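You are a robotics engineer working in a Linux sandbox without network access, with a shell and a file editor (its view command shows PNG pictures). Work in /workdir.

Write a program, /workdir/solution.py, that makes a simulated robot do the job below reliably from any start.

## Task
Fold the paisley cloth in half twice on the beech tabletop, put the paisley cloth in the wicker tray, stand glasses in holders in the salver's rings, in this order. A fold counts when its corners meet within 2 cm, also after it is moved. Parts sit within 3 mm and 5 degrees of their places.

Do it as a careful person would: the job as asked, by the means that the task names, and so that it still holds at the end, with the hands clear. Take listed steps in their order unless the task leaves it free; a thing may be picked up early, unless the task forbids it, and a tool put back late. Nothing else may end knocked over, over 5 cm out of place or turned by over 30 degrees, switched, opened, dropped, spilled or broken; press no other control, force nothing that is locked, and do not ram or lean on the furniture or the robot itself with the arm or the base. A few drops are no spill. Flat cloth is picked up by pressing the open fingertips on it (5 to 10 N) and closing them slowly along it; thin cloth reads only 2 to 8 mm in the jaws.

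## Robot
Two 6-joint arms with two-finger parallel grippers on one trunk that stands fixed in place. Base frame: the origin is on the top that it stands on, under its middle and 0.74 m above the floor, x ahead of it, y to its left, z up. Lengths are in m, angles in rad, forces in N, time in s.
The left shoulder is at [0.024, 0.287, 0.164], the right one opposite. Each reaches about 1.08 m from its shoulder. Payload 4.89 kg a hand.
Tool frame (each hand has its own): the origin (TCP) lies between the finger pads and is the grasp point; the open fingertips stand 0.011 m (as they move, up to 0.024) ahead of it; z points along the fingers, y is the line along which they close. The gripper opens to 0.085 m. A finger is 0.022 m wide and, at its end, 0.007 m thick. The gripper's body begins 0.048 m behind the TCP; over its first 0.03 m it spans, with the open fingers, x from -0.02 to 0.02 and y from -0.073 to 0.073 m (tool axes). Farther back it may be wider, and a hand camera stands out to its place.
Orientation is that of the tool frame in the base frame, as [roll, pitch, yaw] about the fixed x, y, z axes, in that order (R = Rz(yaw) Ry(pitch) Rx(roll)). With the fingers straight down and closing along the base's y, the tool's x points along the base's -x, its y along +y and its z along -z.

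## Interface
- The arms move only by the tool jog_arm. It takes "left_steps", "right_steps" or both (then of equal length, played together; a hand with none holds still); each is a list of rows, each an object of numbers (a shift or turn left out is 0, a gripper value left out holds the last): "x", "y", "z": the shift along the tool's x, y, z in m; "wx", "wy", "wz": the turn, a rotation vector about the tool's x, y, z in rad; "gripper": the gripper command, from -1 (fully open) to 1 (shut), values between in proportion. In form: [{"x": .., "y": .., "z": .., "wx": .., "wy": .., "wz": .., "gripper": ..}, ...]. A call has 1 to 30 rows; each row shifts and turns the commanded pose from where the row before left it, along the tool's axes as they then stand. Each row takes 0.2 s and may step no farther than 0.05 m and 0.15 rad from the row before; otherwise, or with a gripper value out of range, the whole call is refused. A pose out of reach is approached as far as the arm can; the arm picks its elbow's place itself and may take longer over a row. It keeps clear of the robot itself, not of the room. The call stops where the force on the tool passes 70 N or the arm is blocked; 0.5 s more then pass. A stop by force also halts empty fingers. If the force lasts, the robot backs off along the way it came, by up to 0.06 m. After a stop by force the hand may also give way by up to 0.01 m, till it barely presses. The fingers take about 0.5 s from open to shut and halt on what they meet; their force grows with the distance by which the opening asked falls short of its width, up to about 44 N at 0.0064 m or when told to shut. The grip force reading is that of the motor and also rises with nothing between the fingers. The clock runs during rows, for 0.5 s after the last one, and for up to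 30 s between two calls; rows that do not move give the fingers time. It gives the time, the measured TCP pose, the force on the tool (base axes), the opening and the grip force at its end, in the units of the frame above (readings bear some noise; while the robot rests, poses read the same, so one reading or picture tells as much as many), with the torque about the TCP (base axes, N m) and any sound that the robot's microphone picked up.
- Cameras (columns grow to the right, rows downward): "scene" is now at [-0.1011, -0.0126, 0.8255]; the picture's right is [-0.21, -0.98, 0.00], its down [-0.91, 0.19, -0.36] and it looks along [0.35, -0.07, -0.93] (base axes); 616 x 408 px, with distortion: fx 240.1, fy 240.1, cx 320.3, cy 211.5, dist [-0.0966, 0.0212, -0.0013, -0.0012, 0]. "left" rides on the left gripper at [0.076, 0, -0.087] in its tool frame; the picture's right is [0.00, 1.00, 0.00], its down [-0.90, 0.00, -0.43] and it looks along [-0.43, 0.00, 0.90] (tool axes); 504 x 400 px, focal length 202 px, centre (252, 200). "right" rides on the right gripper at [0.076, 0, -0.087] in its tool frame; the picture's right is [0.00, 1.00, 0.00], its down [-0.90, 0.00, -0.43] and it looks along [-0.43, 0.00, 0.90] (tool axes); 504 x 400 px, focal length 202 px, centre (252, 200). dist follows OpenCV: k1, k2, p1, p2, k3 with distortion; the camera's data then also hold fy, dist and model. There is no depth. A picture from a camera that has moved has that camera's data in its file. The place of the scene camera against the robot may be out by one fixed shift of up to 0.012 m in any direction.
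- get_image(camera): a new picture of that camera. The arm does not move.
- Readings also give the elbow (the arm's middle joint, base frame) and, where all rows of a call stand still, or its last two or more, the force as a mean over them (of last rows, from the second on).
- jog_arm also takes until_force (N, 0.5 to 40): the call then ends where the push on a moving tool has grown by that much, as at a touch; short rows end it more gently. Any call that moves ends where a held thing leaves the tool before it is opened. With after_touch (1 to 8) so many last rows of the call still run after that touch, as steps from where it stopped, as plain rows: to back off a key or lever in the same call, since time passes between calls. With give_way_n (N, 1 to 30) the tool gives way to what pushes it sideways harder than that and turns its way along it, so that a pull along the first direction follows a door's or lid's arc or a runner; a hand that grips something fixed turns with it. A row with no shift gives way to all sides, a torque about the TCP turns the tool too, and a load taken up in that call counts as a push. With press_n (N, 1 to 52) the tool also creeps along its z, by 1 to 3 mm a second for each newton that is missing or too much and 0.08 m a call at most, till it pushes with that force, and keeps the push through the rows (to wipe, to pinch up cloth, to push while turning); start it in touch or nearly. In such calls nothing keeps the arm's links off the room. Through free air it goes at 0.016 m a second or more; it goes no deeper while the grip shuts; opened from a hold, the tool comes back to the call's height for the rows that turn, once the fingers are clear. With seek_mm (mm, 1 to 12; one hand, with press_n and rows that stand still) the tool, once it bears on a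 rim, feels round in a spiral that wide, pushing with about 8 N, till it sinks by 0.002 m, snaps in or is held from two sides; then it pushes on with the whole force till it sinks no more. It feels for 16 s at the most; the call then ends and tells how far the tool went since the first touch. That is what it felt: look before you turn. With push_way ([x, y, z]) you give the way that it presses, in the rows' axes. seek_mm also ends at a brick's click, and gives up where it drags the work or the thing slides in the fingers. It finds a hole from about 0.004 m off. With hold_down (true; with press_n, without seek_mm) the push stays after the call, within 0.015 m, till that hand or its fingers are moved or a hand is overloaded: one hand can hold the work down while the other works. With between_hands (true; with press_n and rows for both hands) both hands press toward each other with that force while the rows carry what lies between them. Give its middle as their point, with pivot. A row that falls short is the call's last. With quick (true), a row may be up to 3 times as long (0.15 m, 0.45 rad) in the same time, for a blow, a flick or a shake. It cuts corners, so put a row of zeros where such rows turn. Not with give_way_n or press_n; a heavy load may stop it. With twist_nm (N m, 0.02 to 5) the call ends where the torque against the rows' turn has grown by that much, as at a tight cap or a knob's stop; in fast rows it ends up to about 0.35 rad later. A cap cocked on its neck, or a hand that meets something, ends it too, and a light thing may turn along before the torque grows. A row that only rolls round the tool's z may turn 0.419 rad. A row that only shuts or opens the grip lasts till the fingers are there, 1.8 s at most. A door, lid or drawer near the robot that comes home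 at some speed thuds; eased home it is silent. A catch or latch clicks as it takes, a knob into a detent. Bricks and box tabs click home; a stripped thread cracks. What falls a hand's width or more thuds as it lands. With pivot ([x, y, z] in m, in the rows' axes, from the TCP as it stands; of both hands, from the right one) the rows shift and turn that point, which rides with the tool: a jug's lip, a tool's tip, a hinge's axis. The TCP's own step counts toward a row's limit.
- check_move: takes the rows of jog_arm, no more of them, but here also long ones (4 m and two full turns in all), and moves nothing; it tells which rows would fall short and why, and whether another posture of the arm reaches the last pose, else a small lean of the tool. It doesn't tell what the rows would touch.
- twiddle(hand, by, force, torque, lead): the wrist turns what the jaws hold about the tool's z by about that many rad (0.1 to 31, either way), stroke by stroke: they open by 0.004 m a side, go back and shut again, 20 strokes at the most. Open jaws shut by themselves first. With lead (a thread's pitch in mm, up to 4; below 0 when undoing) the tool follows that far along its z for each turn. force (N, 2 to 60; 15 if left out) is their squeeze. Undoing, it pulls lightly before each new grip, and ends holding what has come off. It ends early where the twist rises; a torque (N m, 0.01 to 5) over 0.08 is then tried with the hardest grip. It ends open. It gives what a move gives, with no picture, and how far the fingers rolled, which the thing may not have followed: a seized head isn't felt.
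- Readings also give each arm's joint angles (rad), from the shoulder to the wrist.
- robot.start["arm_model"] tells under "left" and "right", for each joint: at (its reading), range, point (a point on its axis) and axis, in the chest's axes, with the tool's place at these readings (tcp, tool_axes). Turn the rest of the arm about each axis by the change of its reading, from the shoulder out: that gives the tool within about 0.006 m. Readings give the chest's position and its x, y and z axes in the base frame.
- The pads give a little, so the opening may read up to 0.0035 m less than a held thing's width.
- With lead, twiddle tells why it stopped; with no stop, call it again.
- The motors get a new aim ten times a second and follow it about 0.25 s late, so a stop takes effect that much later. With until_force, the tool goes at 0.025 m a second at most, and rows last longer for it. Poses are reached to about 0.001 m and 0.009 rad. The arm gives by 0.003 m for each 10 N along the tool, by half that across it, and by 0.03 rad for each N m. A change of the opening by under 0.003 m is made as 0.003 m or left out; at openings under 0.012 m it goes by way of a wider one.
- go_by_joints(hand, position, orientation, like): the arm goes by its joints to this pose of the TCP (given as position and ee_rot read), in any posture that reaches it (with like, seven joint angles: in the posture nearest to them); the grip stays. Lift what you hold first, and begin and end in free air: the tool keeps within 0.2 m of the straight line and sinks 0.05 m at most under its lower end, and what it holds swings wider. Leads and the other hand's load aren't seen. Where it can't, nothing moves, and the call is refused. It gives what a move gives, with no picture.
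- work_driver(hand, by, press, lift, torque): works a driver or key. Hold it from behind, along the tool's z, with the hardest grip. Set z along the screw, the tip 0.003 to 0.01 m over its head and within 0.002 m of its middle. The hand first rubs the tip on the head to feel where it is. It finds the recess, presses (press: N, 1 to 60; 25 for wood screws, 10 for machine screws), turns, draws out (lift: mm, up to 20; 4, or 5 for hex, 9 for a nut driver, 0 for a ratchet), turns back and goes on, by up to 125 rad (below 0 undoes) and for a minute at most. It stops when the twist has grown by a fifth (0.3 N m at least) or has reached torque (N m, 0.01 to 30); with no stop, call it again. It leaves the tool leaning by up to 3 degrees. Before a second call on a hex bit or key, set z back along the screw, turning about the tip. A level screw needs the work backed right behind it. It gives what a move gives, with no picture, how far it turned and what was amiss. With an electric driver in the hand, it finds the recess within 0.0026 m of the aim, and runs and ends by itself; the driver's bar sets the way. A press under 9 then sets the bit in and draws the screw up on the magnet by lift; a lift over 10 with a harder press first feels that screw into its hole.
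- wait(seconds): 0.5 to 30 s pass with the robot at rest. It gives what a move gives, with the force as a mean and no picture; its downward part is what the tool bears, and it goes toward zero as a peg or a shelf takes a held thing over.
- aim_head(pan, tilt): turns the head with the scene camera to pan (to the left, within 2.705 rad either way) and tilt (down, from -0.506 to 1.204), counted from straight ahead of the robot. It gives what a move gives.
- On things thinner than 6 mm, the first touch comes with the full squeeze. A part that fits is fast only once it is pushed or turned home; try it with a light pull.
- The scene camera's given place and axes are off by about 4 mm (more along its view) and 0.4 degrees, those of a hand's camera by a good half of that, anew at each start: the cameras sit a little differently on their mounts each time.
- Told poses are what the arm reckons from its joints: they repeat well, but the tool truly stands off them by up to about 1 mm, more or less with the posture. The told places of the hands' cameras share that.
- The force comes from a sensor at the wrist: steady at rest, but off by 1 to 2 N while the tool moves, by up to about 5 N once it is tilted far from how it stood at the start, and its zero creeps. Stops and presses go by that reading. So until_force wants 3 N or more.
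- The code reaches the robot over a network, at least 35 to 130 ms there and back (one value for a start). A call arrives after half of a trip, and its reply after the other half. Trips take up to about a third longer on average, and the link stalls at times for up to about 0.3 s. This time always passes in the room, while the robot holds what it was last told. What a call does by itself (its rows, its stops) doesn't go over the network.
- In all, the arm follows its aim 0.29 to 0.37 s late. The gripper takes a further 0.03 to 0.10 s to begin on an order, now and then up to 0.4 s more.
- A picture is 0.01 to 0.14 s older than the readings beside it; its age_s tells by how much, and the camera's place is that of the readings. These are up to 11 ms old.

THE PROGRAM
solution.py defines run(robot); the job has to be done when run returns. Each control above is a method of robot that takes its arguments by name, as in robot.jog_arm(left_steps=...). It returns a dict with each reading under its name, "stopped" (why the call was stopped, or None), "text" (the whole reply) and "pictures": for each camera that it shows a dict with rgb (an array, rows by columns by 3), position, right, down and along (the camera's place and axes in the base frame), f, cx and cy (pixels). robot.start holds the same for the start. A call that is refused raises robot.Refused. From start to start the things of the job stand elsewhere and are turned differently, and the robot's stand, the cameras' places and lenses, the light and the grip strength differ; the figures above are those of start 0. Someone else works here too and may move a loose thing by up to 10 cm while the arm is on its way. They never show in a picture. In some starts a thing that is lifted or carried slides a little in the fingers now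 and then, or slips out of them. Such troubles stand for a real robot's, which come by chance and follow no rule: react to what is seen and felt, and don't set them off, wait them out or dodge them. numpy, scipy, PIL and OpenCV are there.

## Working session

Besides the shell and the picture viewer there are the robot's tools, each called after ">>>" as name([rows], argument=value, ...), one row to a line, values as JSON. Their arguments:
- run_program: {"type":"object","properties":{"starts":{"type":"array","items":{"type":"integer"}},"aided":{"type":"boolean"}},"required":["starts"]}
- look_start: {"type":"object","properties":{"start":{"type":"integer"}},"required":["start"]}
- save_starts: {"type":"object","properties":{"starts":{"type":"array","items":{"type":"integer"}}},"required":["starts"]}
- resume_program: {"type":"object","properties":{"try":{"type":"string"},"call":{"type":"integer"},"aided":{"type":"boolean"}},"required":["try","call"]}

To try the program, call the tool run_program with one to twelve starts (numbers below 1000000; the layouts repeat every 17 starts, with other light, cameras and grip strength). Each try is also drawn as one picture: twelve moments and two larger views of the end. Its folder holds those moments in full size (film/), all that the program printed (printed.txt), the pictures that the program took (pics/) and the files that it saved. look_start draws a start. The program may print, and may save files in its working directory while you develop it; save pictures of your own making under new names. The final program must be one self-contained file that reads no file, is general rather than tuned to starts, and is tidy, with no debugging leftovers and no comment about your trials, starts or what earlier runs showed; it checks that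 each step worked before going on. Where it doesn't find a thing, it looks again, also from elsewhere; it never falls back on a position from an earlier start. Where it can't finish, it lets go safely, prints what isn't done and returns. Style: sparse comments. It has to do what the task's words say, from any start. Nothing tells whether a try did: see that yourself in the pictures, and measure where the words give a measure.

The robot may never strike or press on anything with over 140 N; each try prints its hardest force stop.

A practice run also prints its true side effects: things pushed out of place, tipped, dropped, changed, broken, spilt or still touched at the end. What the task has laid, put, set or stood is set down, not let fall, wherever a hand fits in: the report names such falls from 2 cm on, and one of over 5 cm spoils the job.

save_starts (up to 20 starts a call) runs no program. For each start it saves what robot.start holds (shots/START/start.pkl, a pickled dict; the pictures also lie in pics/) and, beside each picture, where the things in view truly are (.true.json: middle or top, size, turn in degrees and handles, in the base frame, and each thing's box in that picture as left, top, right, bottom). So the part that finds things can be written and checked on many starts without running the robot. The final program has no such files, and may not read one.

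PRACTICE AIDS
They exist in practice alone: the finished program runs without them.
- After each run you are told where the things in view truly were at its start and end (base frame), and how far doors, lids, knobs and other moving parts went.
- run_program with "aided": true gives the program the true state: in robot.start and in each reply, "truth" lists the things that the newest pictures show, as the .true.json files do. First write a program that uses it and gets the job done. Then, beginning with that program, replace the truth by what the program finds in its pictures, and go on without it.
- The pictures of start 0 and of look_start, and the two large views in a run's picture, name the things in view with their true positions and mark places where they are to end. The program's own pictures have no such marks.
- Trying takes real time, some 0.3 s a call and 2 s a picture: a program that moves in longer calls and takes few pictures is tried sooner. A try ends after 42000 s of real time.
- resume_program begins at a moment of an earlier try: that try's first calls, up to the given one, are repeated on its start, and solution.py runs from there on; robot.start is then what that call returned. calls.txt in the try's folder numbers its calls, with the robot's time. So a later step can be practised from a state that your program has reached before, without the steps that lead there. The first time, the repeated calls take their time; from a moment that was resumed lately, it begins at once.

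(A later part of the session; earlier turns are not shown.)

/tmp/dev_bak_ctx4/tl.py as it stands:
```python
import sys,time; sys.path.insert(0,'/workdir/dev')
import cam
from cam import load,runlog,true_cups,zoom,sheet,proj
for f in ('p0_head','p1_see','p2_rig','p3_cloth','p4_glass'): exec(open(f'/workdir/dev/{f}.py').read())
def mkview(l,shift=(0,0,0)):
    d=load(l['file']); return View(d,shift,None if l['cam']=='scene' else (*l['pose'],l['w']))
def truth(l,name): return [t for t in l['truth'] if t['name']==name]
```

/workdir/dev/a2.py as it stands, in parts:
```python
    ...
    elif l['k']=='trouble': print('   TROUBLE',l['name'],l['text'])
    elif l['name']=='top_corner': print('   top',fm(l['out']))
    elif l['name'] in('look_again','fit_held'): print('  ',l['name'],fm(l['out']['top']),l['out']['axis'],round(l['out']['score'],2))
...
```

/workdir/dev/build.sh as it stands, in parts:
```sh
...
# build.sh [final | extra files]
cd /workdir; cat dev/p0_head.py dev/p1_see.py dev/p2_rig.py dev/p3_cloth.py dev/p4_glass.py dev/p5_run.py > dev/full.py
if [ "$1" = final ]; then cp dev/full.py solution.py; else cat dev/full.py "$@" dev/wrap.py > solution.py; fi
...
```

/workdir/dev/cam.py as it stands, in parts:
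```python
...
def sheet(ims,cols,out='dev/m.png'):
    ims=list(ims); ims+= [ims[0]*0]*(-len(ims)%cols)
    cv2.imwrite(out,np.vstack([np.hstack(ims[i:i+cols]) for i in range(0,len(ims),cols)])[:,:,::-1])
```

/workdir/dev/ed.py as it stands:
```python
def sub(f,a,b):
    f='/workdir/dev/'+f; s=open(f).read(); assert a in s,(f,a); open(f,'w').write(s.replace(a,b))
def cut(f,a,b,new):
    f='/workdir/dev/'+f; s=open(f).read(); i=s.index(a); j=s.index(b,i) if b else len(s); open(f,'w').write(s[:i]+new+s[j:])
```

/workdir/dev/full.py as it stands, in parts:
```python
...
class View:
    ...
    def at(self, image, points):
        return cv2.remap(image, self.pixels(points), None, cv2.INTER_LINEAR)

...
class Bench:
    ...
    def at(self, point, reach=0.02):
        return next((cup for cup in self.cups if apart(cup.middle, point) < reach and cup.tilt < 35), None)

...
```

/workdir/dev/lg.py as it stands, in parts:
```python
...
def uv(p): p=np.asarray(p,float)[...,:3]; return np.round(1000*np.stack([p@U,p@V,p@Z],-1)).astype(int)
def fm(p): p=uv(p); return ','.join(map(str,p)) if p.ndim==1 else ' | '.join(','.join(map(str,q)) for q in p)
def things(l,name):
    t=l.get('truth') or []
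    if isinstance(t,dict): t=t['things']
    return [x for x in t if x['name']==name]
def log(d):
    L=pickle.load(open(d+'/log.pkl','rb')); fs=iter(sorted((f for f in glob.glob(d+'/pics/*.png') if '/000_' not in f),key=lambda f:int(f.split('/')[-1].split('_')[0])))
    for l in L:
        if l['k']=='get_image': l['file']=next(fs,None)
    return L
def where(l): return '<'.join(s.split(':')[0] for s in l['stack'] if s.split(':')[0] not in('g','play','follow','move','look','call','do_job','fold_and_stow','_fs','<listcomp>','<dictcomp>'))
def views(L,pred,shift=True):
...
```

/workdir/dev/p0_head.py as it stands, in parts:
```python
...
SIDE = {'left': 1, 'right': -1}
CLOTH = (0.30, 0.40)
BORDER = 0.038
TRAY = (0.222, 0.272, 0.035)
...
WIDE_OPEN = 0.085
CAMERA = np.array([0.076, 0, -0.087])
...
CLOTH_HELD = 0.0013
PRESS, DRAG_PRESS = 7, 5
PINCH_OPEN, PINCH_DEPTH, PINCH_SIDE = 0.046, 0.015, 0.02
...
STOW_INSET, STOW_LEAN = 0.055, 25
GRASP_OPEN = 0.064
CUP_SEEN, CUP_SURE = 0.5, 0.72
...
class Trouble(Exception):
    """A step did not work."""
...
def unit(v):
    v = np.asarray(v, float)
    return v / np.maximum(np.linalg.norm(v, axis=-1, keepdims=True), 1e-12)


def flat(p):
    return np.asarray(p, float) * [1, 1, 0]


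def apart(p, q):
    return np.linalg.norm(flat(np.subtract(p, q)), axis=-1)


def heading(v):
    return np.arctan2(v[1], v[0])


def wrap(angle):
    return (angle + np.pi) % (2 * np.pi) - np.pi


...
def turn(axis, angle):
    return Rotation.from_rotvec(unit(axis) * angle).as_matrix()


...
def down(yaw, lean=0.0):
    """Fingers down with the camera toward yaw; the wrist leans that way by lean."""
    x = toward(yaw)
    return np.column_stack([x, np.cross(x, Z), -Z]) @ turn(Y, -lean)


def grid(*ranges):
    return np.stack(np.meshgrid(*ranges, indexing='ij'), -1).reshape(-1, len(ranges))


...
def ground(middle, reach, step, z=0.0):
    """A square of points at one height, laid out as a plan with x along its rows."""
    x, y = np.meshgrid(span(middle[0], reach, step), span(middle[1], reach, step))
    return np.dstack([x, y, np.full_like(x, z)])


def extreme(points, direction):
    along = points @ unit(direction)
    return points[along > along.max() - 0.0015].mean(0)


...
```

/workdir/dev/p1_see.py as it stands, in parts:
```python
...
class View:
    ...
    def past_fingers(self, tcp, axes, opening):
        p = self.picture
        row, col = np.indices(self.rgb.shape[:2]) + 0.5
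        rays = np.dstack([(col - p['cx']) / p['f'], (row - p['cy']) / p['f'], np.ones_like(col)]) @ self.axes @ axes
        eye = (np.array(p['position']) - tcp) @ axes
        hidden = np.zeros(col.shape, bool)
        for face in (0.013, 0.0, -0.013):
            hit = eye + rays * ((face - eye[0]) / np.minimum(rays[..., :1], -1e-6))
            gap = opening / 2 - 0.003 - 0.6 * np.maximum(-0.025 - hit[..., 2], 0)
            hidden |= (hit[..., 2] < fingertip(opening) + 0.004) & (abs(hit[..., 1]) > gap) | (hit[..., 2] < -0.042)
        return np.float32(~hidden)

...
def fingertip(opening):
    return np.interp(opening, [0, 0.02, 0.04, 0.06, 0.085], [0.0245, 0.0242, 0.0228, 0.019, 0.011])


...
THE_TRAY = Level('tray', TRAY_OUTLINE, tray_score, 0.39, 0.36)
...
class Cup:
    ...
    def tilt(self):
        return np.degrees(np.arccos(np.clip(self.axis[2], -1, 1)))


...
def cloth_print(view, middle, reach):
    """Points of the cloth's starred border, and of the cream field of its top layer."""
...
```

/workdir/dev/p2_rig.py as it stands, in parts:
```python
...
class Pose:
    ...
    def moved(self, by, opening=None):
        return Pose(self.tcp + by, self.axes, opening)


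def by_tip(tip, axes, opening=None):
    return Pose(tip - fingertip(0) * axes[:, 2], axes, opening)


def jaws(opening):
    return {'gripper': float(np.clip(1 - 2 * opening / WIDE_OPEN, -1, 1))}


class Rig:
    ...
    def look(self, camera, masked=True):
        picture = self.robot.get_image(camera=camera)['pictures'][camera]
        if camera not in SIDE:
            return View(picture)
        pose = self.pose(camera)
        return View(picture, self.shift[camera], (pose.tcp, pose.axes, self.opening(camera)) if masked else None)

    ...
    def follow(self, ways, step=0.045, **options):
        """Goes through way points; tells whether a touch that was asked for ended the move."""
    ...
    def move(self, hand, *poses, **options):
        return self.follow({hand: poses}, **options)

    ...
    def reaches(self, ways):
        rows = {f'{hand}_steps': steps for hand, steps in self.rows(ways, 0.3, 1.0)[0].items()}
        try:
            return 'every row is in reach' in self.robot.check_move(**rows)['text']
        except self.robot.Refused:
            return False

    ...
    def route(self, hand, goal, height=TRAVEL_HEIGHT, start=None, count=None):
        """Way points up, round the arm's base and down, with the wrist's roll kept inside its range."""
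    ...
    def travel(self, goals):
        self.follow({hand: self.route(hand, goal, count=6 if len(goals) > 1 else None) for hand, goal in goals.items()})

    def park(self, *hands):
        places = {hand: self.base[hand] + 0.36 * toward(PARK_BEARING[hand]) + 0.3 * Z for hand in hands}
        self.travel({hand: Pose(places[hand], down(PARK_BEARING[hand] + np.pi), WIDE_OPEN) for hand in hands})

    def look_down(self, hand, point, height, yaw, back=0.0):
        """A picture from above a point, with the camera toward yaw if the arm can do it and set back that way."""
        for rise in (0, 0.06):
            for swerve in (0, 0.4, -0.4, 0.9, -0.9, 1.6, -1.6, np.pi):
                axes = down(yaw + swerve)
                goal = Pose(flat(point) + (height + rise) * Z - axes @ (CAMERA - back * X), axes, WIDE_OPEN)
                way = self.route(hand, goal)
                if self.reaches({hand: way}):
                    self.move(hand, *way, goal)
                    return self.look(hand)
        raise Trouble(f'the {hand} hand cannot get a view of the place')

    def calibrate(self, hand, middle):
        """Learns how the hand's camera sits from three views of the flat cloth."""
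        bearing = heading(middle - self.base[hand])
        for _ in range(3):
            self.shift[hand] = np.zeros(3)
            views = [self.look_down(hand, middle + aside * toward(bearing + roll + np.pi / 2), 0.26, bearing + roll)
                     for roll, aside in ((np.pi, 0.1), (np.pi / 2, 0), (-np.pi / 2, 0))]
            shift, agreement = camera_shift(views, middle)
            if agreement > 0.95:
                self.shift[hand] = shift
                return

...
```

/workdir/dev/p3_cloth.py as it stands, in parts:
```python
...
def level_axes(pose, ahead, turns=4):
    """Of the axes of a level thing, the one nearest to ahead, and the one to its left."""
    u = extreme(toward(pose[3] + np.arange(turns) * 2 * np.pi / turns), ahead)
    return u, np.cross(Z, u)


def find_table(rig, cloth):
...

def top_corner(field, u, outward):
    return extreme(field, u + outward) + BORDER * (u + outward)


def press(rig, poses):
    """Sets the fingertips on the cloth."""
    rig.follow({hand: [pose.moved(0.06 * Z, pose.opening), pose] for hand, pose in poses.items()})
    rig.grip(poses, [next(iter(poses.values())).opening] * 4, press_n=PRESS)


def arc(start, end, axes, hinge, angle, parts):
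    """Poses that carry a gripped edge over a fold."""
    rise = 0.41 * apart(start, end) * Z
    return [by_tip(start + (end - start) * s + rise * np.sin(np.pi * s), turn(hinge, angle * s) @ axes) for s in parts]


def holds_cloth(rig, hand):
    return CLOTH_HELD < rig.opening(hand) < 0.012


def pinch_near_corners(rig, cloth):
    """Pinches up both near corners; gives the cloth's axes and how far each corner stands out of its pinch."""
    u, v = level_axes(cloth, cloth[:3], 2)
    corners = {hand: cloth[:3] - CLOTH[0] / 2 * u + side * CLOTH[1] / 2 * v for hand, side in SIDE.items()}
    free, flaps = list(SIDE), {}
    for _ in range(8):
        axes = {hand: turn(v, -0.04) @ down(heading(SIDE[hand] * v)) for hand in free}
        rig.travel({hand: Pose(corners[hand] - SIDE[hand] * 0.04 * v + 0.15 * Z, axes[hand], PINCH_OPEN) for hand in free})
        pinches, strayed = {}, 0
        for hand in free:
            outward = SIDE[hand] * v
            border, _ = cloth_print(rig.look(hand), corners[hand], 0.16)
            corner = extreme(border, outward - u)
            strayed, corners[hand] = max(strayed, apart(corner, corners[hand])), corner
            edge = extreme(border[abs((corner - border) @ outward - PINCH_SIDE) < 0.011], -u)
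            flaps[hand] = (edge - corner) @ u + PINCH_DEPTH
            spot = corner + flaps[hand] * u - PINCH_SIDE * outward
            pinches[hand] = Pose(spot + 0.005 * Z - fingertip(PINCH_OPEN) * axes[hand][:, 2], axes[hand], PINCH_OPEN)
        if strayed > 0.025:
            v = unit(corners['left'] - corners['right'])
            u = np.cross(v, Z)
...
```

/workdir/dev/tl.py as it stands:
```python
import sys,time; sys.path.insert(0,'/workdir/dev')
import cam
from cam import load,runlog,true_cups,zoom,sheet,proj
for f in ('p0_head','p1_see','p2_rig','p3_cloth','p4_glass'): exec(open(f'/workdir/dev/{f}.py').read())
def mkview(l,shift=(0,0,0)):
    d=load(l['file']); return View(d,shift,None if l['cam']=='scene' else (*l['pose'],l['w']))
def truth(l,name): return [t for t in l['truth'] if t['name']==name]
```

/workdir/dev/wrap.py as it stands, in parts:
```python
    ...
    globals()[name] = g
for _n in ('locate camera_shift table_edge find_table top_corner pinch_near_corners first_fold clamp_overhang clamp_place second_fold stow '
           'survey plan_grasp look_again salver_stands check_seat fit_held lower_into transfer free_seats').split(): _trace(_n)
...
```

View /workdir/dev/m.png

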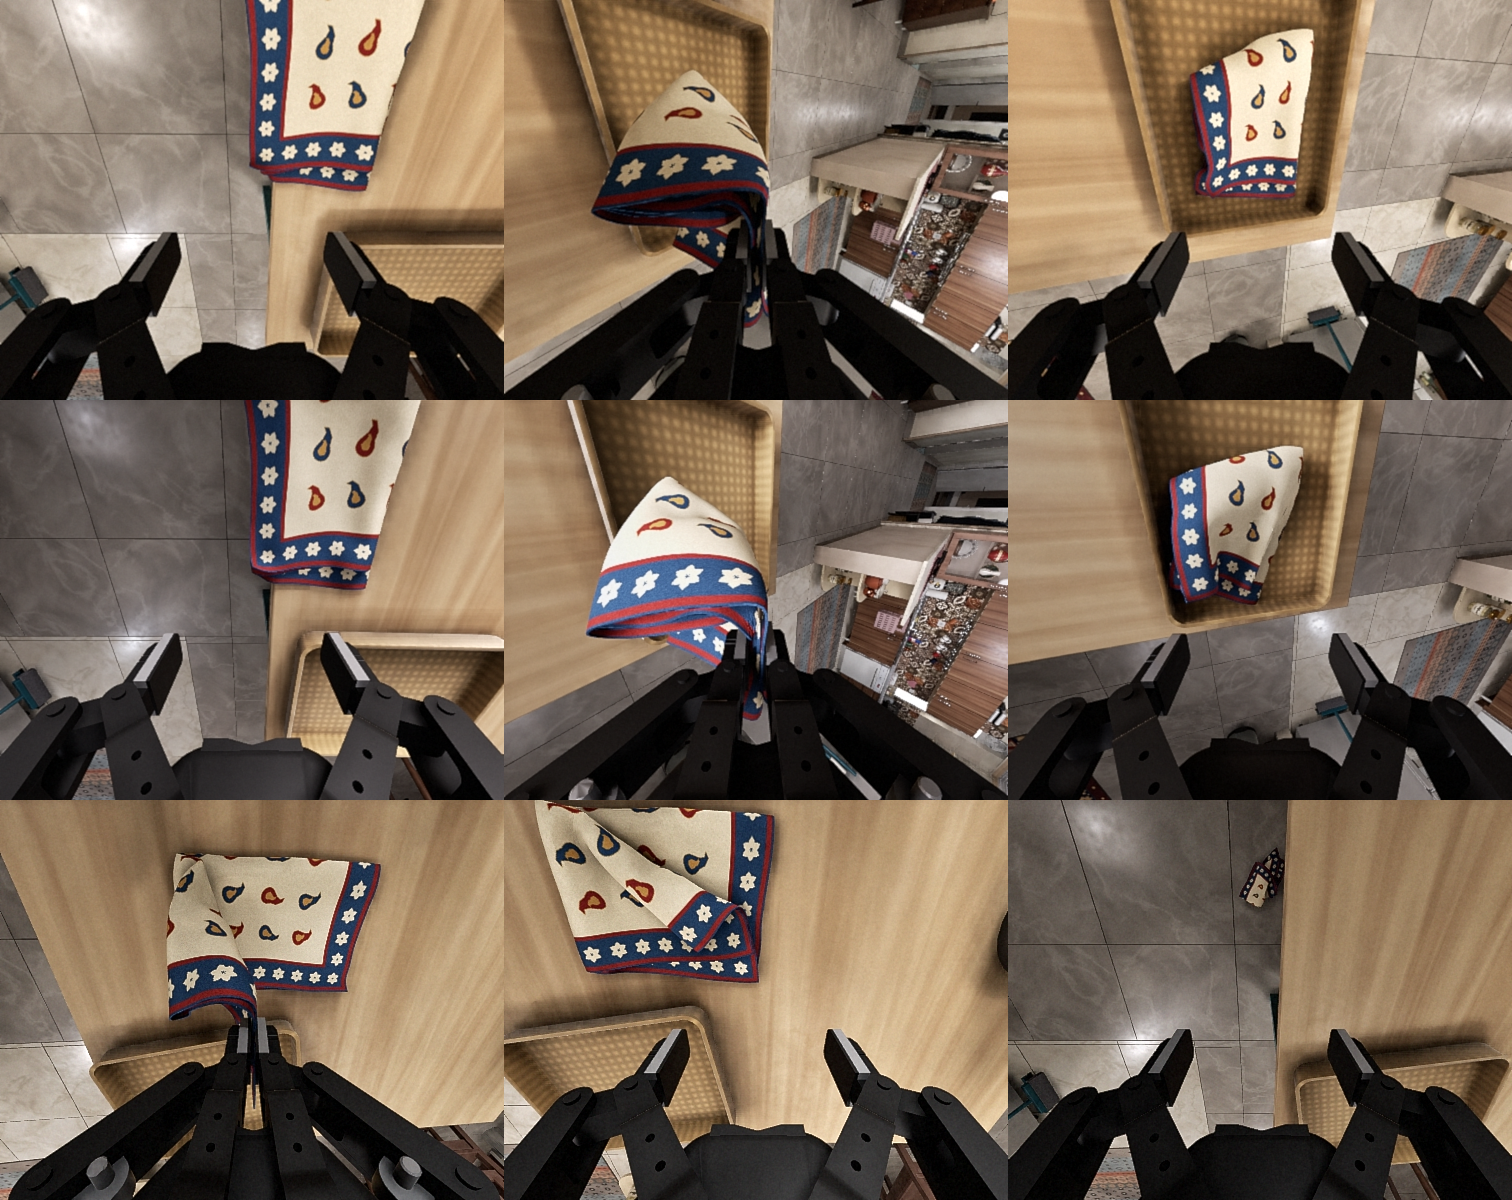

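```bash
cd /workdir/dev && cat > t23.py <<'E'
from tl import *
import lg
for s in (1,3):
    L=lg.log(f'runs/015_start{s}')
    for l in L:
        if l['k']=='jog_arm' and any(k in lg.where(l) for k in('unroll','carry<first','pinch_near')):
            print(l['n'],lg.where(l)[:12],lg.fm(l['right_position']),lg.uv(np.array(l['right_force'])/1000),lg.fm(l['left_position']),lg.uv(np.array(l['left_force'])/1000),lg.fm(lg.things(l,'paisley cloth')[0]['own_corners']))
ims=[]
for s,h,k in ((6,'right',1),(7,'left',2),(15,'right',1)):
    L=lg.log(f'runs/015_start{s}'); l=[l for l in L if l['k']=='get_image' and lg.where(l).startswith('first_fold') and l['kw']['camera']==h][0]
    v=lg.views(L,lambda x:x is l)[0]; c=lg.things(l,'paisley cloth')[0]['own_corners'][k]
    plan=ground(c,.1,.001,.003); ims+=[cv2.resize(v.at(v.rgb,plan).astype(np.uint8),(400,400)),cv2.resize(np.dstack([v.at(v.dyed,plan)*255]*3).astype(np.uint8),(400,400))]
sheet(ims[::2]+ims[1::2],3)
E
python3 t23.py
```

```text
73 travel<pinch 129,-351,149 [0 0 0] 187,-41,154 [0 0 0] 118,-400,1 | 419,-415,1 | 445,-13,1 | 144,2,1
74 travel<pinch 125,-346,150 [0 0 1] 153,-28,149 [0 0 0] 118,-400,1 | 419,-415,1 | 445,-13,1 | 144,2,1
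77 press<pinch_ 134,-378,26 [0 0 0] 159,-21,27 [0 0 0] 119,-400,1 | 419,-415,1 | 445,-13,1 | 144,2,1
78 grip<press<p 135,-379,23 [-1  1  9] 158,-22,22 [-2  2 12] 119,-400,1 | 419,-415,1 | 445,-13,1 | 144,2,1
79 grip<pinch_n 135,-379,25 [0 0 5] 158,-21,26 [-1 -1 -1] 134,-400,1 | 397,-415,1 | 424,-13,1 | 160,-6,1
80 carry<first_ 286,-394,119 [ 0  5 -1] 312,-27,120 [-1 -4 -2] 278,-414,95 | 397,-415,1 | 424,-13,1 | 308,-11,96
83 carry<first_ 366,-394,36 [1 9 2] 397,-22,35 [-2 -9 -2] 354,-414,15 | 392,-412,1 | 429,-12,1 | 389,-6,13
84 unroll<first 366,-391,37 [ 0  1 -1] 398,-24,36 [-1  1 -2] 363,-377,50 | 395,-407,1 | 431,-11,1 | 381,-15,24
85 unroll<first 382,-401,38 [ 0  1 -2] 410,-20,37 [-1  1 -2] 403,-385,42 | 395,-407,1 | 431,-11,1 | 412,-12,29
86 unroll<first 381,-395,86 [ 0  1 -2] 412,-24,85 [-1  1 -3] 414,-404,11 | 395,-407,1 | 431,-11,1 | 429,-10,13
63 travel<pinch 211,-332,149 [ 1 -1 -1] 239,-11,150 [1 0 0] 204,-380,1 | 504,-404,1 | 540,-2,1 | 238,21,1
66 press<pinch_ 220,-359,26 [0 0 0] 254,-7,27 [0 0 1] 204,-380,1 | 504,-404,1 | 540,-2,1 | 238,21,1
67 grip<press<p 220,-360,22 [-1  0 10] 254,-7,23 [1 1 5] 204,-381,1 | 504,-404,1 | 540,-2,1 | 238,21,1
68 grip<pinch_n 221,-359,25 [ 1 -1  4] 254,-7,26 [0 0 2] 219,-378,1 | 484,-404,1 | 519,-3,1 | 256,10,1
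69 carry<first_ 371,-378,117 [ 0  3 -1] 408,-14,119 [ 0 -3  0] 363,-395,92 | 482,-404,1 | 523,-2,1 | 404,4,96
72 carry<first_ 451,-383,36 [ 1  6 -1] 492,-12,34 [-1 -6  0] 439,-397,10 | 478,-400,1 | 527,-1,1 | 484,5,12
73 unroll<first 451,-383,36 [ 1 -1 -2] 492,-12,34 [0 1 0] 462,-361,46 | 477,-397,1 | 527,-1,1 | 475,-4,23
74 unroll<first 481,-387,38 [ 0  0 -2] 523,-14,37 [0 0 0] 490,-375,31 | 477,-397,1 | 527,-1,1 | 520,0,18
75 unroll<first 506,-388,41 [ 0 -1 -2] 547,-17,40 [0 0 0] 489,-387,23 | 477,-397,1 | 527,-1,1 | 520,0,18
76 unroll<first 506,-389,86 [ 1  0 -3] 547,-17,85 [0 0 0] 489,-387,23 | 477,-397,1 | 527,-1,1 | 520,0,18
```

View /workdir/dev/m.png

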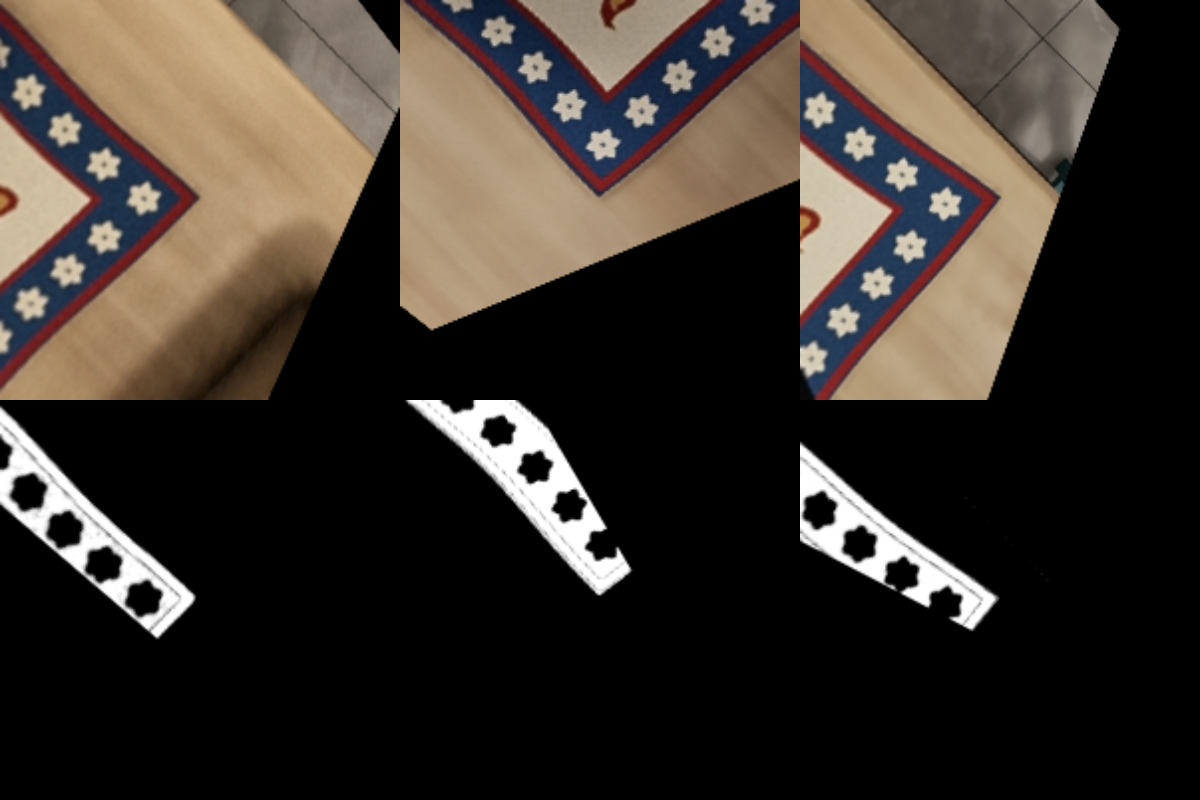

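```bash
cd /workdir/dev
python3 - <<'E'
from ed import *
sub('p1_see.py',"""            gap = opening / 2 - 0.003 - 0.6 * np.maximum(-0.025 - hit[..., 2], 0)
            hidden |= (hit[..., 2] < fingertip(opening) + 0.004) & (abs(hit[..., 1]) > gap) | (hit[..., 2] < -0.042)
""","""            off, depth = abs(hit[..., 1]) - opening / 2, hit[..., 2]
            finger = (off > -0.003 - 0.6 * np.maximum(-0.025 - depth, 0)) & (off < 0.018 + 1.3 * np.maximum(-0.015 - depth, 0))
            hidden |= finger & (depth < fingertip(opening) + 0.004) | (depth < -0.042)
""")
sub('p2_rig.py','def jaws(','''def by_finger(tip, axes, opening, other):
    """The pose that has one fingertip at tip and the second finger toward other."""
    across = axes[:, 1] * np.sign(axes[:, 1] @ other)
    return Pose(tip + opening / 2 * across - fingertip(opening) * axes[:, 2], axes, opening)


def jaws(''')
cut('p2_rig.py','    def look_down','    def calibrate','''    def look_down(self, hand, point, height, yaw, back=0.0):
        """A picture from above a point, with the camera toward yaw and set back that way, as nearly as the arm can."""
        point, choices = flat(point), grid([0, 0.4, -0.4, 0.9, -0.9, 1.6, -1.6, np.pi], [0, 0.06], [0, 0.22, 0.45])
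        for swerve, rise, lean in sorted(choices, key=lambda choice: abs(choice) @ [1, 15, 3]):
            spin, axes = turn(np.cross(point - self.base[hand], Z), lean), down(yaw + swerve)
            goal = Pose(point + spin @ ((height + rise) * Z - axes @ (CAMERA - back * X)), spin @ axes, WIDE_OPEN)
            way = self.route(hand, goal)
            if goal.tcp[2] > 0.11 and self.reaches({hand: way}):
                self.move(hand, *way, goal)
                return self.look(hand)
        raise Trouble(f'the {hand} hand cannot get a view of the place')

''')
cut('p0_head.py','PRESS, DRAG_PRESS','GRASP_OPEN','''PRESS, DRAG_PRESS, PIN_PRESS = 7, 5, 4
PINCH_OPEN, PINCH_DEPTH, PINCH_SIDE = 0.046, 0.015, 0.02
LAND_SHORT = {'left': 0.021, 'right': 0.025, 'clamp': 0.003}
PINCH_TILT, CLAMP_TILT, STOW_TILT = np.radians([-15, 70, 70])
OVERHANG = 0.022
STOW_INSET, STOW_LEAN = 0.055, 25
FOLD_GOOD = 0.011
''')
cut('p3_cloth.py','def top_corner',None,'''def top_corner(field, u, outward):
    """The corner of the top layer."""
    return extreme(field, u + outward) + BORDER * (u + outward)


def outer_corner(border, u, outward):
    """The corner of the smallest box round all layers."""
    near = border[apart(border, extreme(border, u + outward)) < 0.075]
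    return (near @ u).max() * u + (near @ outward).max() * outward


def skew(border, u, outward):
    """How much the outward side of the cloth gains along u."""
    stations = (border @ u).max() - np.arange(0.02, 0.14, 0.01)
    slices = [border[abs(border @ u - station) < 0.006] for station in stations]
    side = np.array([extreme(points, outward) for points in slices if len(points)])
    return np.arctan(np.polyfit(side @ u, side @ outward, 1)[0]) if len(side) > 5 else 0.0


def press(rig, grips):
    """Sets open fingertips on the cloth; gives the height at which each hand's came to rest."""
    poses = {hand: Pose(spot + 0.014 * Z - fingertip(opening) * axes[:, 2], axes, opening)
             for hand, (spot, axes, opening) in grips.items()}
    rig.travel({hand: pose.moved(0.05 * Z, pose.opening) for hand, pose in poses.items()})
    rig.follow({hand: [pose] for hand, pose in poses.items()})
    rig.follow({hand: [rig.pose(hand)] * 9 for hand in poses}, press_n=PRESS)
    return {hand: rig.pose(hand).tcp[2] - fingertip(pose.opening) for hand, pose in poses.items()}


def lift_off(rig, hands):
    rig.follow({hand: [rig.pose(hand).moved(0.07 * Z)] for hand in hands})


def holds_cloth(rig, hand):
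    return rig.shut[hand] and CLOTH_HELD < rig.opening(hand) < 0.014


def pinch(rig, hands):
    """Closes pressed fingers slowly; those that catch nothing open and rise."""
    rig.grip(hands, [*np.linspace(PINCH_OPEN - 0.005, 0, 9), 0], press_n=PRESS)
    missed = [hand for hand in hands if not holds_cloth(rig, hand)]
    if missed:
        rig.follow({hand: [rig.pose(hand).moved(0.005 * Z, 0.02), rig.pose(hand).moved(0.05 * Z)] for hand in missed})
    return missed


def drag(rig, grips, pivot, goal, angle):
    """Slides and turns the cloth under pressed fingertips, so that pivot comes to goal."""
    press(rig, grips)
    ways = {}
    for hand, (spot, axes, _) in grips.items():
        end, start = goal + turn(Z, angle) @ (spot - pivot), rig.pose(hand).tcp
        ways[hand] = [Pose(start + flat(end - start) * s, turn(Z, angle * s) @ axes) for s in (0.5, 1)]
    rig.follow(ways, step=0.015, press_n=DRAG_PRESS)
    lift_off(rig, grips)


def arc(start, end, axes, hinge, angle, parts):
    """Poses that carry a gripped edge over a fold."""
    rise = 0.41 * apart(start, end) * Z
    return [by_tip(start + (end - start) * s + rise * np.sin(np.pi * s), turn(hinge, angle * s) @ axes) for s in parts]


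def pinch_near_corners(rig, cloth):
    """Pinches up both near corners; gives the cloth's axes and how far each corner stands out of its pinch."""
    u, v = level_axes(cloth, cloth[:3], 2)
    corners = {hand: cloth[:3] - CLOTH[0] / 2 * u + side * CLOTH[1] / 2 * v for hand, side in SIDE.items()}
    free, flaps = list(SIDE), {}
    for _ in range(8):
        axes = {hand: turn(v, -0.04) @ down(heading(SIDE[hand] * v)) for hand in free}
        rig.travel({hand: Pose(corners[hand] - SIDE[hand] * 0.04 * v + 0.15 * Z, axes[hand], PINCH_OPEN) for hand in free})
        grips, strayed = {}, 0
        for hand in free:
            outward = SIDE[hand] * v
            border, _ = cloth_print(rig.look(hand), corners[hand], 0.16)
            corner = extreme(border, outward - u)
            strayed, corners[hand] = max(strayed, apart(corner, corners[hand])), corner
            edge = extreme(border[abs((corner - border) @ outward - PINCH_SIDE) < 0.011], -u)
            flaps[hand] = (edge - corner) @ u + PINCH_DEPTH
            grips[hand] = (corner + flaps[hand] * u - PINCH_SIDE * outward, axes[hand], PINCH_OPEN)
        if strayed > 0.025:
            v = unit(corners['left'] - corners['right'])
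            u = np.cross(v, Z)
        elif max(press(rig, grips).values()) > 0.004 and len(free) == 2:
            lift_off(rig, free)
            drag(rig, {hand: (spot + 0.2 * u - SIDE[hand] * 0.03 * v, down(heading(SIDE[hand] * v)), 0.07)
                       for hand, (spot, _, _) in grips.items()}, cloth[:3], cloth[:3] + 0.028 * u, 0)
            corners = {hand: corner + 0.028 * u for hand, corner in corners.items()}
        else:
            free = pinch(rig, free)
        if not free:
            return u, v, flaps
    raise Trouble('the corners of the cloth could not be pinched up')


def unroll(rig, hands, ahead):
    """The rear finger pins the cloth while the other opens, so that the pinched pleat falls flat."""
    rig.follow({hand: [by_tip(flat(rig.pose(hand).tip) + 0.007 * Z, rig.pose(hand).axes)] for hand in hands})
    rig.follow({hand: [rig.pose(hand)] * 4 for hand in hands}, press_n=PIN_PRESS)
    poses = {hand: rig.pose(hand) for hand in hands}
    rig.follow({hand: [by_finger(pose.tip, pose.axes, opening, ahead) for opening in np.linspace(0.006, 0.048, 8)]
                for hand, pose in poses.items()}, press_n=PIN_PRESS)
    lift_off(rig, hands)


def nudge(rig, hand, corner, u, outward, by):
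    """Pinches up the top layer near its corner, shifts it and spreads it flat again."""
    press(rig, {hand: (corner - 0.037 * u - 0.025 * outward, down(heading(outward)), PINCH_OPEN)})
    if not pinch(rig, [hand]):
        held = rig.pose(hand)
        rig.move(hand, held.moved(0.015 * Z), held.moved(0.02 * Z + by - 0.012 * u), held.moved(0.004 * Z + by), step=0.015)
        rig.grip([hand], [0, 0, 0, *np.linspace(0.006, PINCH_OPEN, 9), PINCH_OPEN], press_n=PIN_PRESS)
        lift_off(rig, [hand])


def first_fold(rig, cloth):
    """Lays the near edge on the far edge; gives the top corners, the corners below them and the right end's outline."""
    u, v, flaps = pinch_near_corners(rig, cloth)
    held = {hand: rig.pose(hand) for hand in SIDE}
    far = {hand: flat(held[hand].tip) + (CLOTH[0] - 0.035) * u + side * PINCH_SIDE * v for hand, side in SIDE.items()}

    def carry(parts):
        ends = {hand: far[hand] - (flaps[hand] + LAND_SHORT[hand]) * u - side * PINCH_SIDE * v for hand, side in SIDE.items()}
        taut = max(apart(*ends.values()) - apart(*(pose.tip for pose in held.values())), 0)
        rig.follow({hand: arc(flat(held[hand].tip) + 0.002 * Z, ends[hand] + 0.012 * Z - side * taut / 2 * v, held[hand].axes,
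                              v, PINCH_TILT, parts) for hand, side in SIDE.items()})
    carry(np.r_[1:11, 10] / 16)
    for hand, side in SIDE.items():
        far[hand] = extreme(cloth_print(rig.look(hand), far[hand], 0.1)[0], u + side * v)
    carry(np.r_[11:17] / 16)
    unroll(rig, SIDE, u)
    for mends_left in range(3, -1, -1):
        prints = {hand: cloth_print(rig.look_down(hand, far[hand] - 0.03 * u, 0.22, heading(side * v)), far[hand], 0.17)
                  for hand, side in SIDE.items()}
        tops = {hand: top_corner(prints[hand][1], u, side * v) for hand, side in SIDE.items()}
        worst = max(SIDE, key=lambda hand: apart(tops[hand], far[hand]))
        if apart(tops[worst], far[worst]) < FOLD_GOOD or not mends_left:
            break
        nudge(rig, worst, tops[worst], u, SIDE[worst] * v, far[worst] - tops[worst])
    return tops, far, prints['right'][0]


def clamp_axes(table, tilt):
    return turn(table.u, tilt) @ down(heading(-table.u))


def under_edge(table, along, opening, gap=0.002):
    """The hand from beyond the table, its jaws astride the top and the lower fingertip near the table's side."""
    return by_finger(table.point(along, gap) + (0.002 - 0.48 * opening) * Z, clamp_axes(table, CLAMP_TILT), opening, Z)


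def clamp_way(rig, table, along):
    pose = under_edge(table, along, 0.07)
    return rig.route('right', pose.moved(0.08 * Z - 0.1 * table.v, 0.07)) + [pose.moved(-0.08 * table.v), pose]


def clamp_place(rig, table, farthest):
    """How far along the edge the cloth's far side may lie for the right hand to get at it."""
    for along in farthest - np.arange(0, 0.2, 0.015):
        if rig.reaches({'right': clamp_way(rig, table, along - 0.025)}):
            return along
    raise Trouble("the right hand cannot work at the table's edge")


def clamp(rig, table, along, tilt):
    """Takes all layers by their faces where they stand over the table's edge, bent up to that tilt."""
    rig.move('right', *clamp_way(rig, table, along))
    shut = by_tip(table.point(along, 0) + 0.003 * Z, clamp_axes(table, tilt))
    closing = [under_edge(table, along, opening, 0.004) for opening in np.linspace(0.06, 0.02, 5)]
    rig.move('right', *closing, shut.moved(0), shut.moved(0, 0), shut, shut)
    if holds_cloth(rig, 'right'):
        return shut
    rig.move('right', *closing[::-1], closing[0].moved(-0.08 * table.v))
    return None


def clamp_overhang(rig, table, corner, inset, tilt):
    """Sees that the right far corner overhangs as it should and clamps near it; gives the hand's pose and the top corner."""
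    u, v = table.u, table.v
    for slack in (0.004, 0.005, 0.007, 0.007, 0.01, 0.01):
        view = rig.look_down('right', corner - 0.04 * u, 0.23, heading(-u), 0.03)
        border, field = cloth_print(view, corner - 0.05 * u, 0.17)
        corner, askew = outer_corner(border, u, -v), skew(border, u, -v)
        goal = table.point(clamp_place(rig, table, corner @ u), OVERHANG)
        if apart(corner, goal) > slack:
            grip = (corner - 0.075 * u + 0.08 * v, down(heading(-v)), 0.06)
            drag(rig, {'right': grip}, corner, goal, askew * (abs(askew) > 0.06))
            corner = goal
            continue
        pose = clamp(rig, table, corner @ u - inset, tilt)
        if pose:
            return pose, top_corner(field, u, -v)
    raise Trouble("the cloth could not be clamped at the table's edge")


def second_fold(rig, table, tops, bottoms, border):
    """Slides the strip's right end over the edge, clamps it and lays it on the left end; gives the packet's open corner."""
    u, v = table.u, table.v
    length = unit(tops['left'] - tops['right'])
    across, angle = np.cross(length, Z), wrap(heading(v) - heading(length))
    gaps = {hand: turn(Z, angle) @ (tops[hand] - bottoms[hand]) for hand in SIDE}
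    corner = outer_corner(border, across, -length)
    goal = table.point(clamp_place(rig, table, corner @ u - 0.05), OVERHANG)
    drag(rig, {hand: (tops[hand] - 0.075 * across - side * 0.085 * length, down(heading(side * length)), 0.07)
               for hand, side in SIDE.items()}, corner, goal, angle)
    rig.park('left')
    pose, corner = clamp_overhang(rig, table, goal, 0.047, CLAMP_TILT)
    reach = flat(pose.tip) - (corner - gaps['right'] / 2)
    target = corner + CLOTH[1] * v

    def carry(parts):
        end = target + (reach @ u) * u - (reach @ v + LAND_SHORT['clamp']) * v + 0.017 * Z
        rig.move('right', *arc(pose.tip, end, pose.axes, u, -CLAMP_TILT - np.radians(28), parts))
    carry(np.r_[1:13, 12] / 18)
    target = top_corner(cloth_print(rig.look('right'), target - 0.02 * (u + v), 0.1)[1], u, v) - gaps['left'] / 2
    carry(np.r_[13:19] / 18)
    pose = rig.pose('right')
    rig.move('right', pose.moved(0, 0.016), pose.moved(0.035 * v + 0.005 * Z), pose.moved(0.05 * v + 0.06 * Z), step=0.02)
    view = rig.look_down('right', target - 0.04 * u, 0.23, heading(-u), 0.03)
    border, field = cloth_print(view, target - 0.06 * (u + v), 0.17)
    top_corner(field, u, v)
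    return outer_corner(border, u, v)


def stow(rig, table, corner, tray):
    """Turns the packet's open side over the edge, clamps it there and lays it in the tray from the far side."""
    u, v = table.u, table.v
    goal = table.point(corner @ u, OVERHANG - 0.012)
    drag(rig, {'right': (corner - 0.07 * u - 0.1 * v, down(heading(-v)), 0.05)}, corner, goal, -np.pi / 2)
    pose, corner = clamp_overhang(rig, table, goal, STOW_INSET, STOW_TILT)
    a, b = level_axes(tray, u)
    end = tray[:3] - (CLOTH[1] / 4 - STOW_INSET - 0.01) * b - 0.035 * a

    def over(ahead, height, lean):
        return by_tip(end + ahead * a + height * Z, turn(b, -np.radians(lean)) @ down(heading(b)))
    rig.move('right', by_tip(pose.tip + 0.06 * Z, clamp_axes(table, np.radians(50))),
             by_tip(pose.tip + 0.22 * Z + 0.08 * v, clamp_axes(table, np.radians(42))), over(-0.05, 0.235, 45), step=0.03)
    THE_TRAY.near([rig.look('right')], tray)
    rig.move('right', over(0.06, 0.22, 50), over(0.12, 0.19, 50), step=0.03)
    rig.move('right', over(0.12, 0.135, 50), over(0.056, 0.089, 38), over(0, 0.018, STOW_LEAN), step=0.02)
    pose = rig.pose('right')
    rig.move('right', pose.moved(0, 0.022), pose.moved(0.006 * Z - 0.025 * a), pose.moved(0.05 * Z - 0.04 * a),
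             pose.moved(0.1 * Z - 0.04 * a), step=0.02)
    border, field = cloth_print(rig.look_down('right', tray[:3] - 0.03 * a, 0.27, heading(b), 0.03), tray[:3], 0.17)
    if (abs((border - tray[:3]) @ np.c_[a, b]) > np.array(TRAY[:2]) / 2).any():
        raise Trouble('the cloth does not lie inside the tray')


def fold_and_stow(rig, cloth, tray):
    rig.calibrate('right', cloth[:3])
    table = find_table(rig, cloth)
    corner = second_fold(rig, table, *first_fold(rig, cloth))
    stow(rig, table, corner, tray)
''')
sub('wrap.py','top_corner pinch','top_corner outer_corner skew press pinch')
sub('a2.py',"    elif l['name']=='top_corner': print('   top',fm(l['out']))","    elif l['name'] in('top_corner','outer_corner'): print('  ',l['name'][:3],fm(l['out']))\n    elif l['name'] in('skew','press'): print('  ',l['name'],l['out'])")
E
cat > t24.py <<'E'
from tl import *
import lg
ims=[]
for s,pred in ((6,'first_fold'),(16,'pinch_near'),(1,'second_fold'),(2,'take')):
    L=lg.log(f'runs/015_start{s}'); l=[l for l in L if l['k']=='get_image' and lg.where(l).startswith(pred)][0]
    v=lg.views(L,lambda x:x is l)[0]; im=v.rgb.copy(); im[...,1]=np.where(v.clear>0,im[...,1],im[...,1]*.6+90); ims.append(im.astype(np.uint8))
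sheet(ims,2)
for s in (1,3,5,6,7,9,13,14,15,16):
    L=lg.log(f'runs/015_start{s}'); o=[]
    for l in L:
        if l['k']=='jog_arm' and lg.where(l).startswith('grip<press<pinch'): o.append([round(1000*(l[h+'_position'][2]-fingertip(.046)),1) for h in SIDE])
        if l['k']=='ret' and l['name']=='find_table': t=l['out']; o+=['edge',round(np.degrees(heading(t['u']))-45,2),lg.fm(.35*t['u']+t['edge']*t['v'])]
        if l['k']=='get_image' and lg.where(l).startswith('first_fold') and len([x for x in o if isinstance(x,tuple)])<2:
            h=l['kw']['camera']; v=lg.views(L,lambda x:x is l)[0]; c=np.array(lg.things(l,'paisley cloth')[0]['own_corners']); vv=unit(flat(c[2]-c[1])); uu=np.cross(vv,Z); k=1 if h=='right' else 2
            o.append((h[0],lg.fm(extreme(cloth_print(v,c[k],.1)[0],uu+SIDE[h]*vv)-c[k])))
    print(s,*o)
E
python3 t24.py
```

```text
1 edge 0.07 351,-449,0 [np.float64(0.5), np.float64(0.9)] ('l', '-2,-1,-1') ('r', '-3,3,-1')
3 edge 0.16 351,-448,0 [np.float64(1.2), np.float64(0.6)] ('l', '-2,-4,-1') ('r', '-3,3,-1')
5 edge 0.26 352,-448,0 [np.float64(0.4), np.float64(0.8)] ('l', '-2,-4,-1') ('r', '-3,3,-1')
6 edge 0.22 352,-449,0 [np.float64(0.5), np.float64(1.1)] ('l', '-3,-1,-1') ('r', '-3,2,-1')
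7 edge 0.25 352,-448,0 [np.float64(0.6), np.float64(0.7)] ('l', '-3,-3,-1')
9 edge 0.46 354,-447,0 [np.float64(0.8), np.float64(6.2)] [np.float64(3.7), np.float64(6.1)]
13 edge 0.08 351,-448,0 [np.float64(0.9), np.float64(0.8)] ('l', '0,-5,-1') ('r', '-3,2,-1')
14 edge -0.25 348,-448,0 [np.float64(0.5), np.float64(0.8)] ('l', '-3,-3,-1') ('r', '-3,2,-1')
15 edge 0.17 351,-449,0 [np.float64(1.3), np.float64(0.4)] ('l', '-2,0,-1') ('r', '-2,2,-1')
16 edge 0.26 352,-448,0 [np.float64(0.1), np.float64(0.9)] ('l', '-5,-1,-1') ('r', '-2,4,-1')
```

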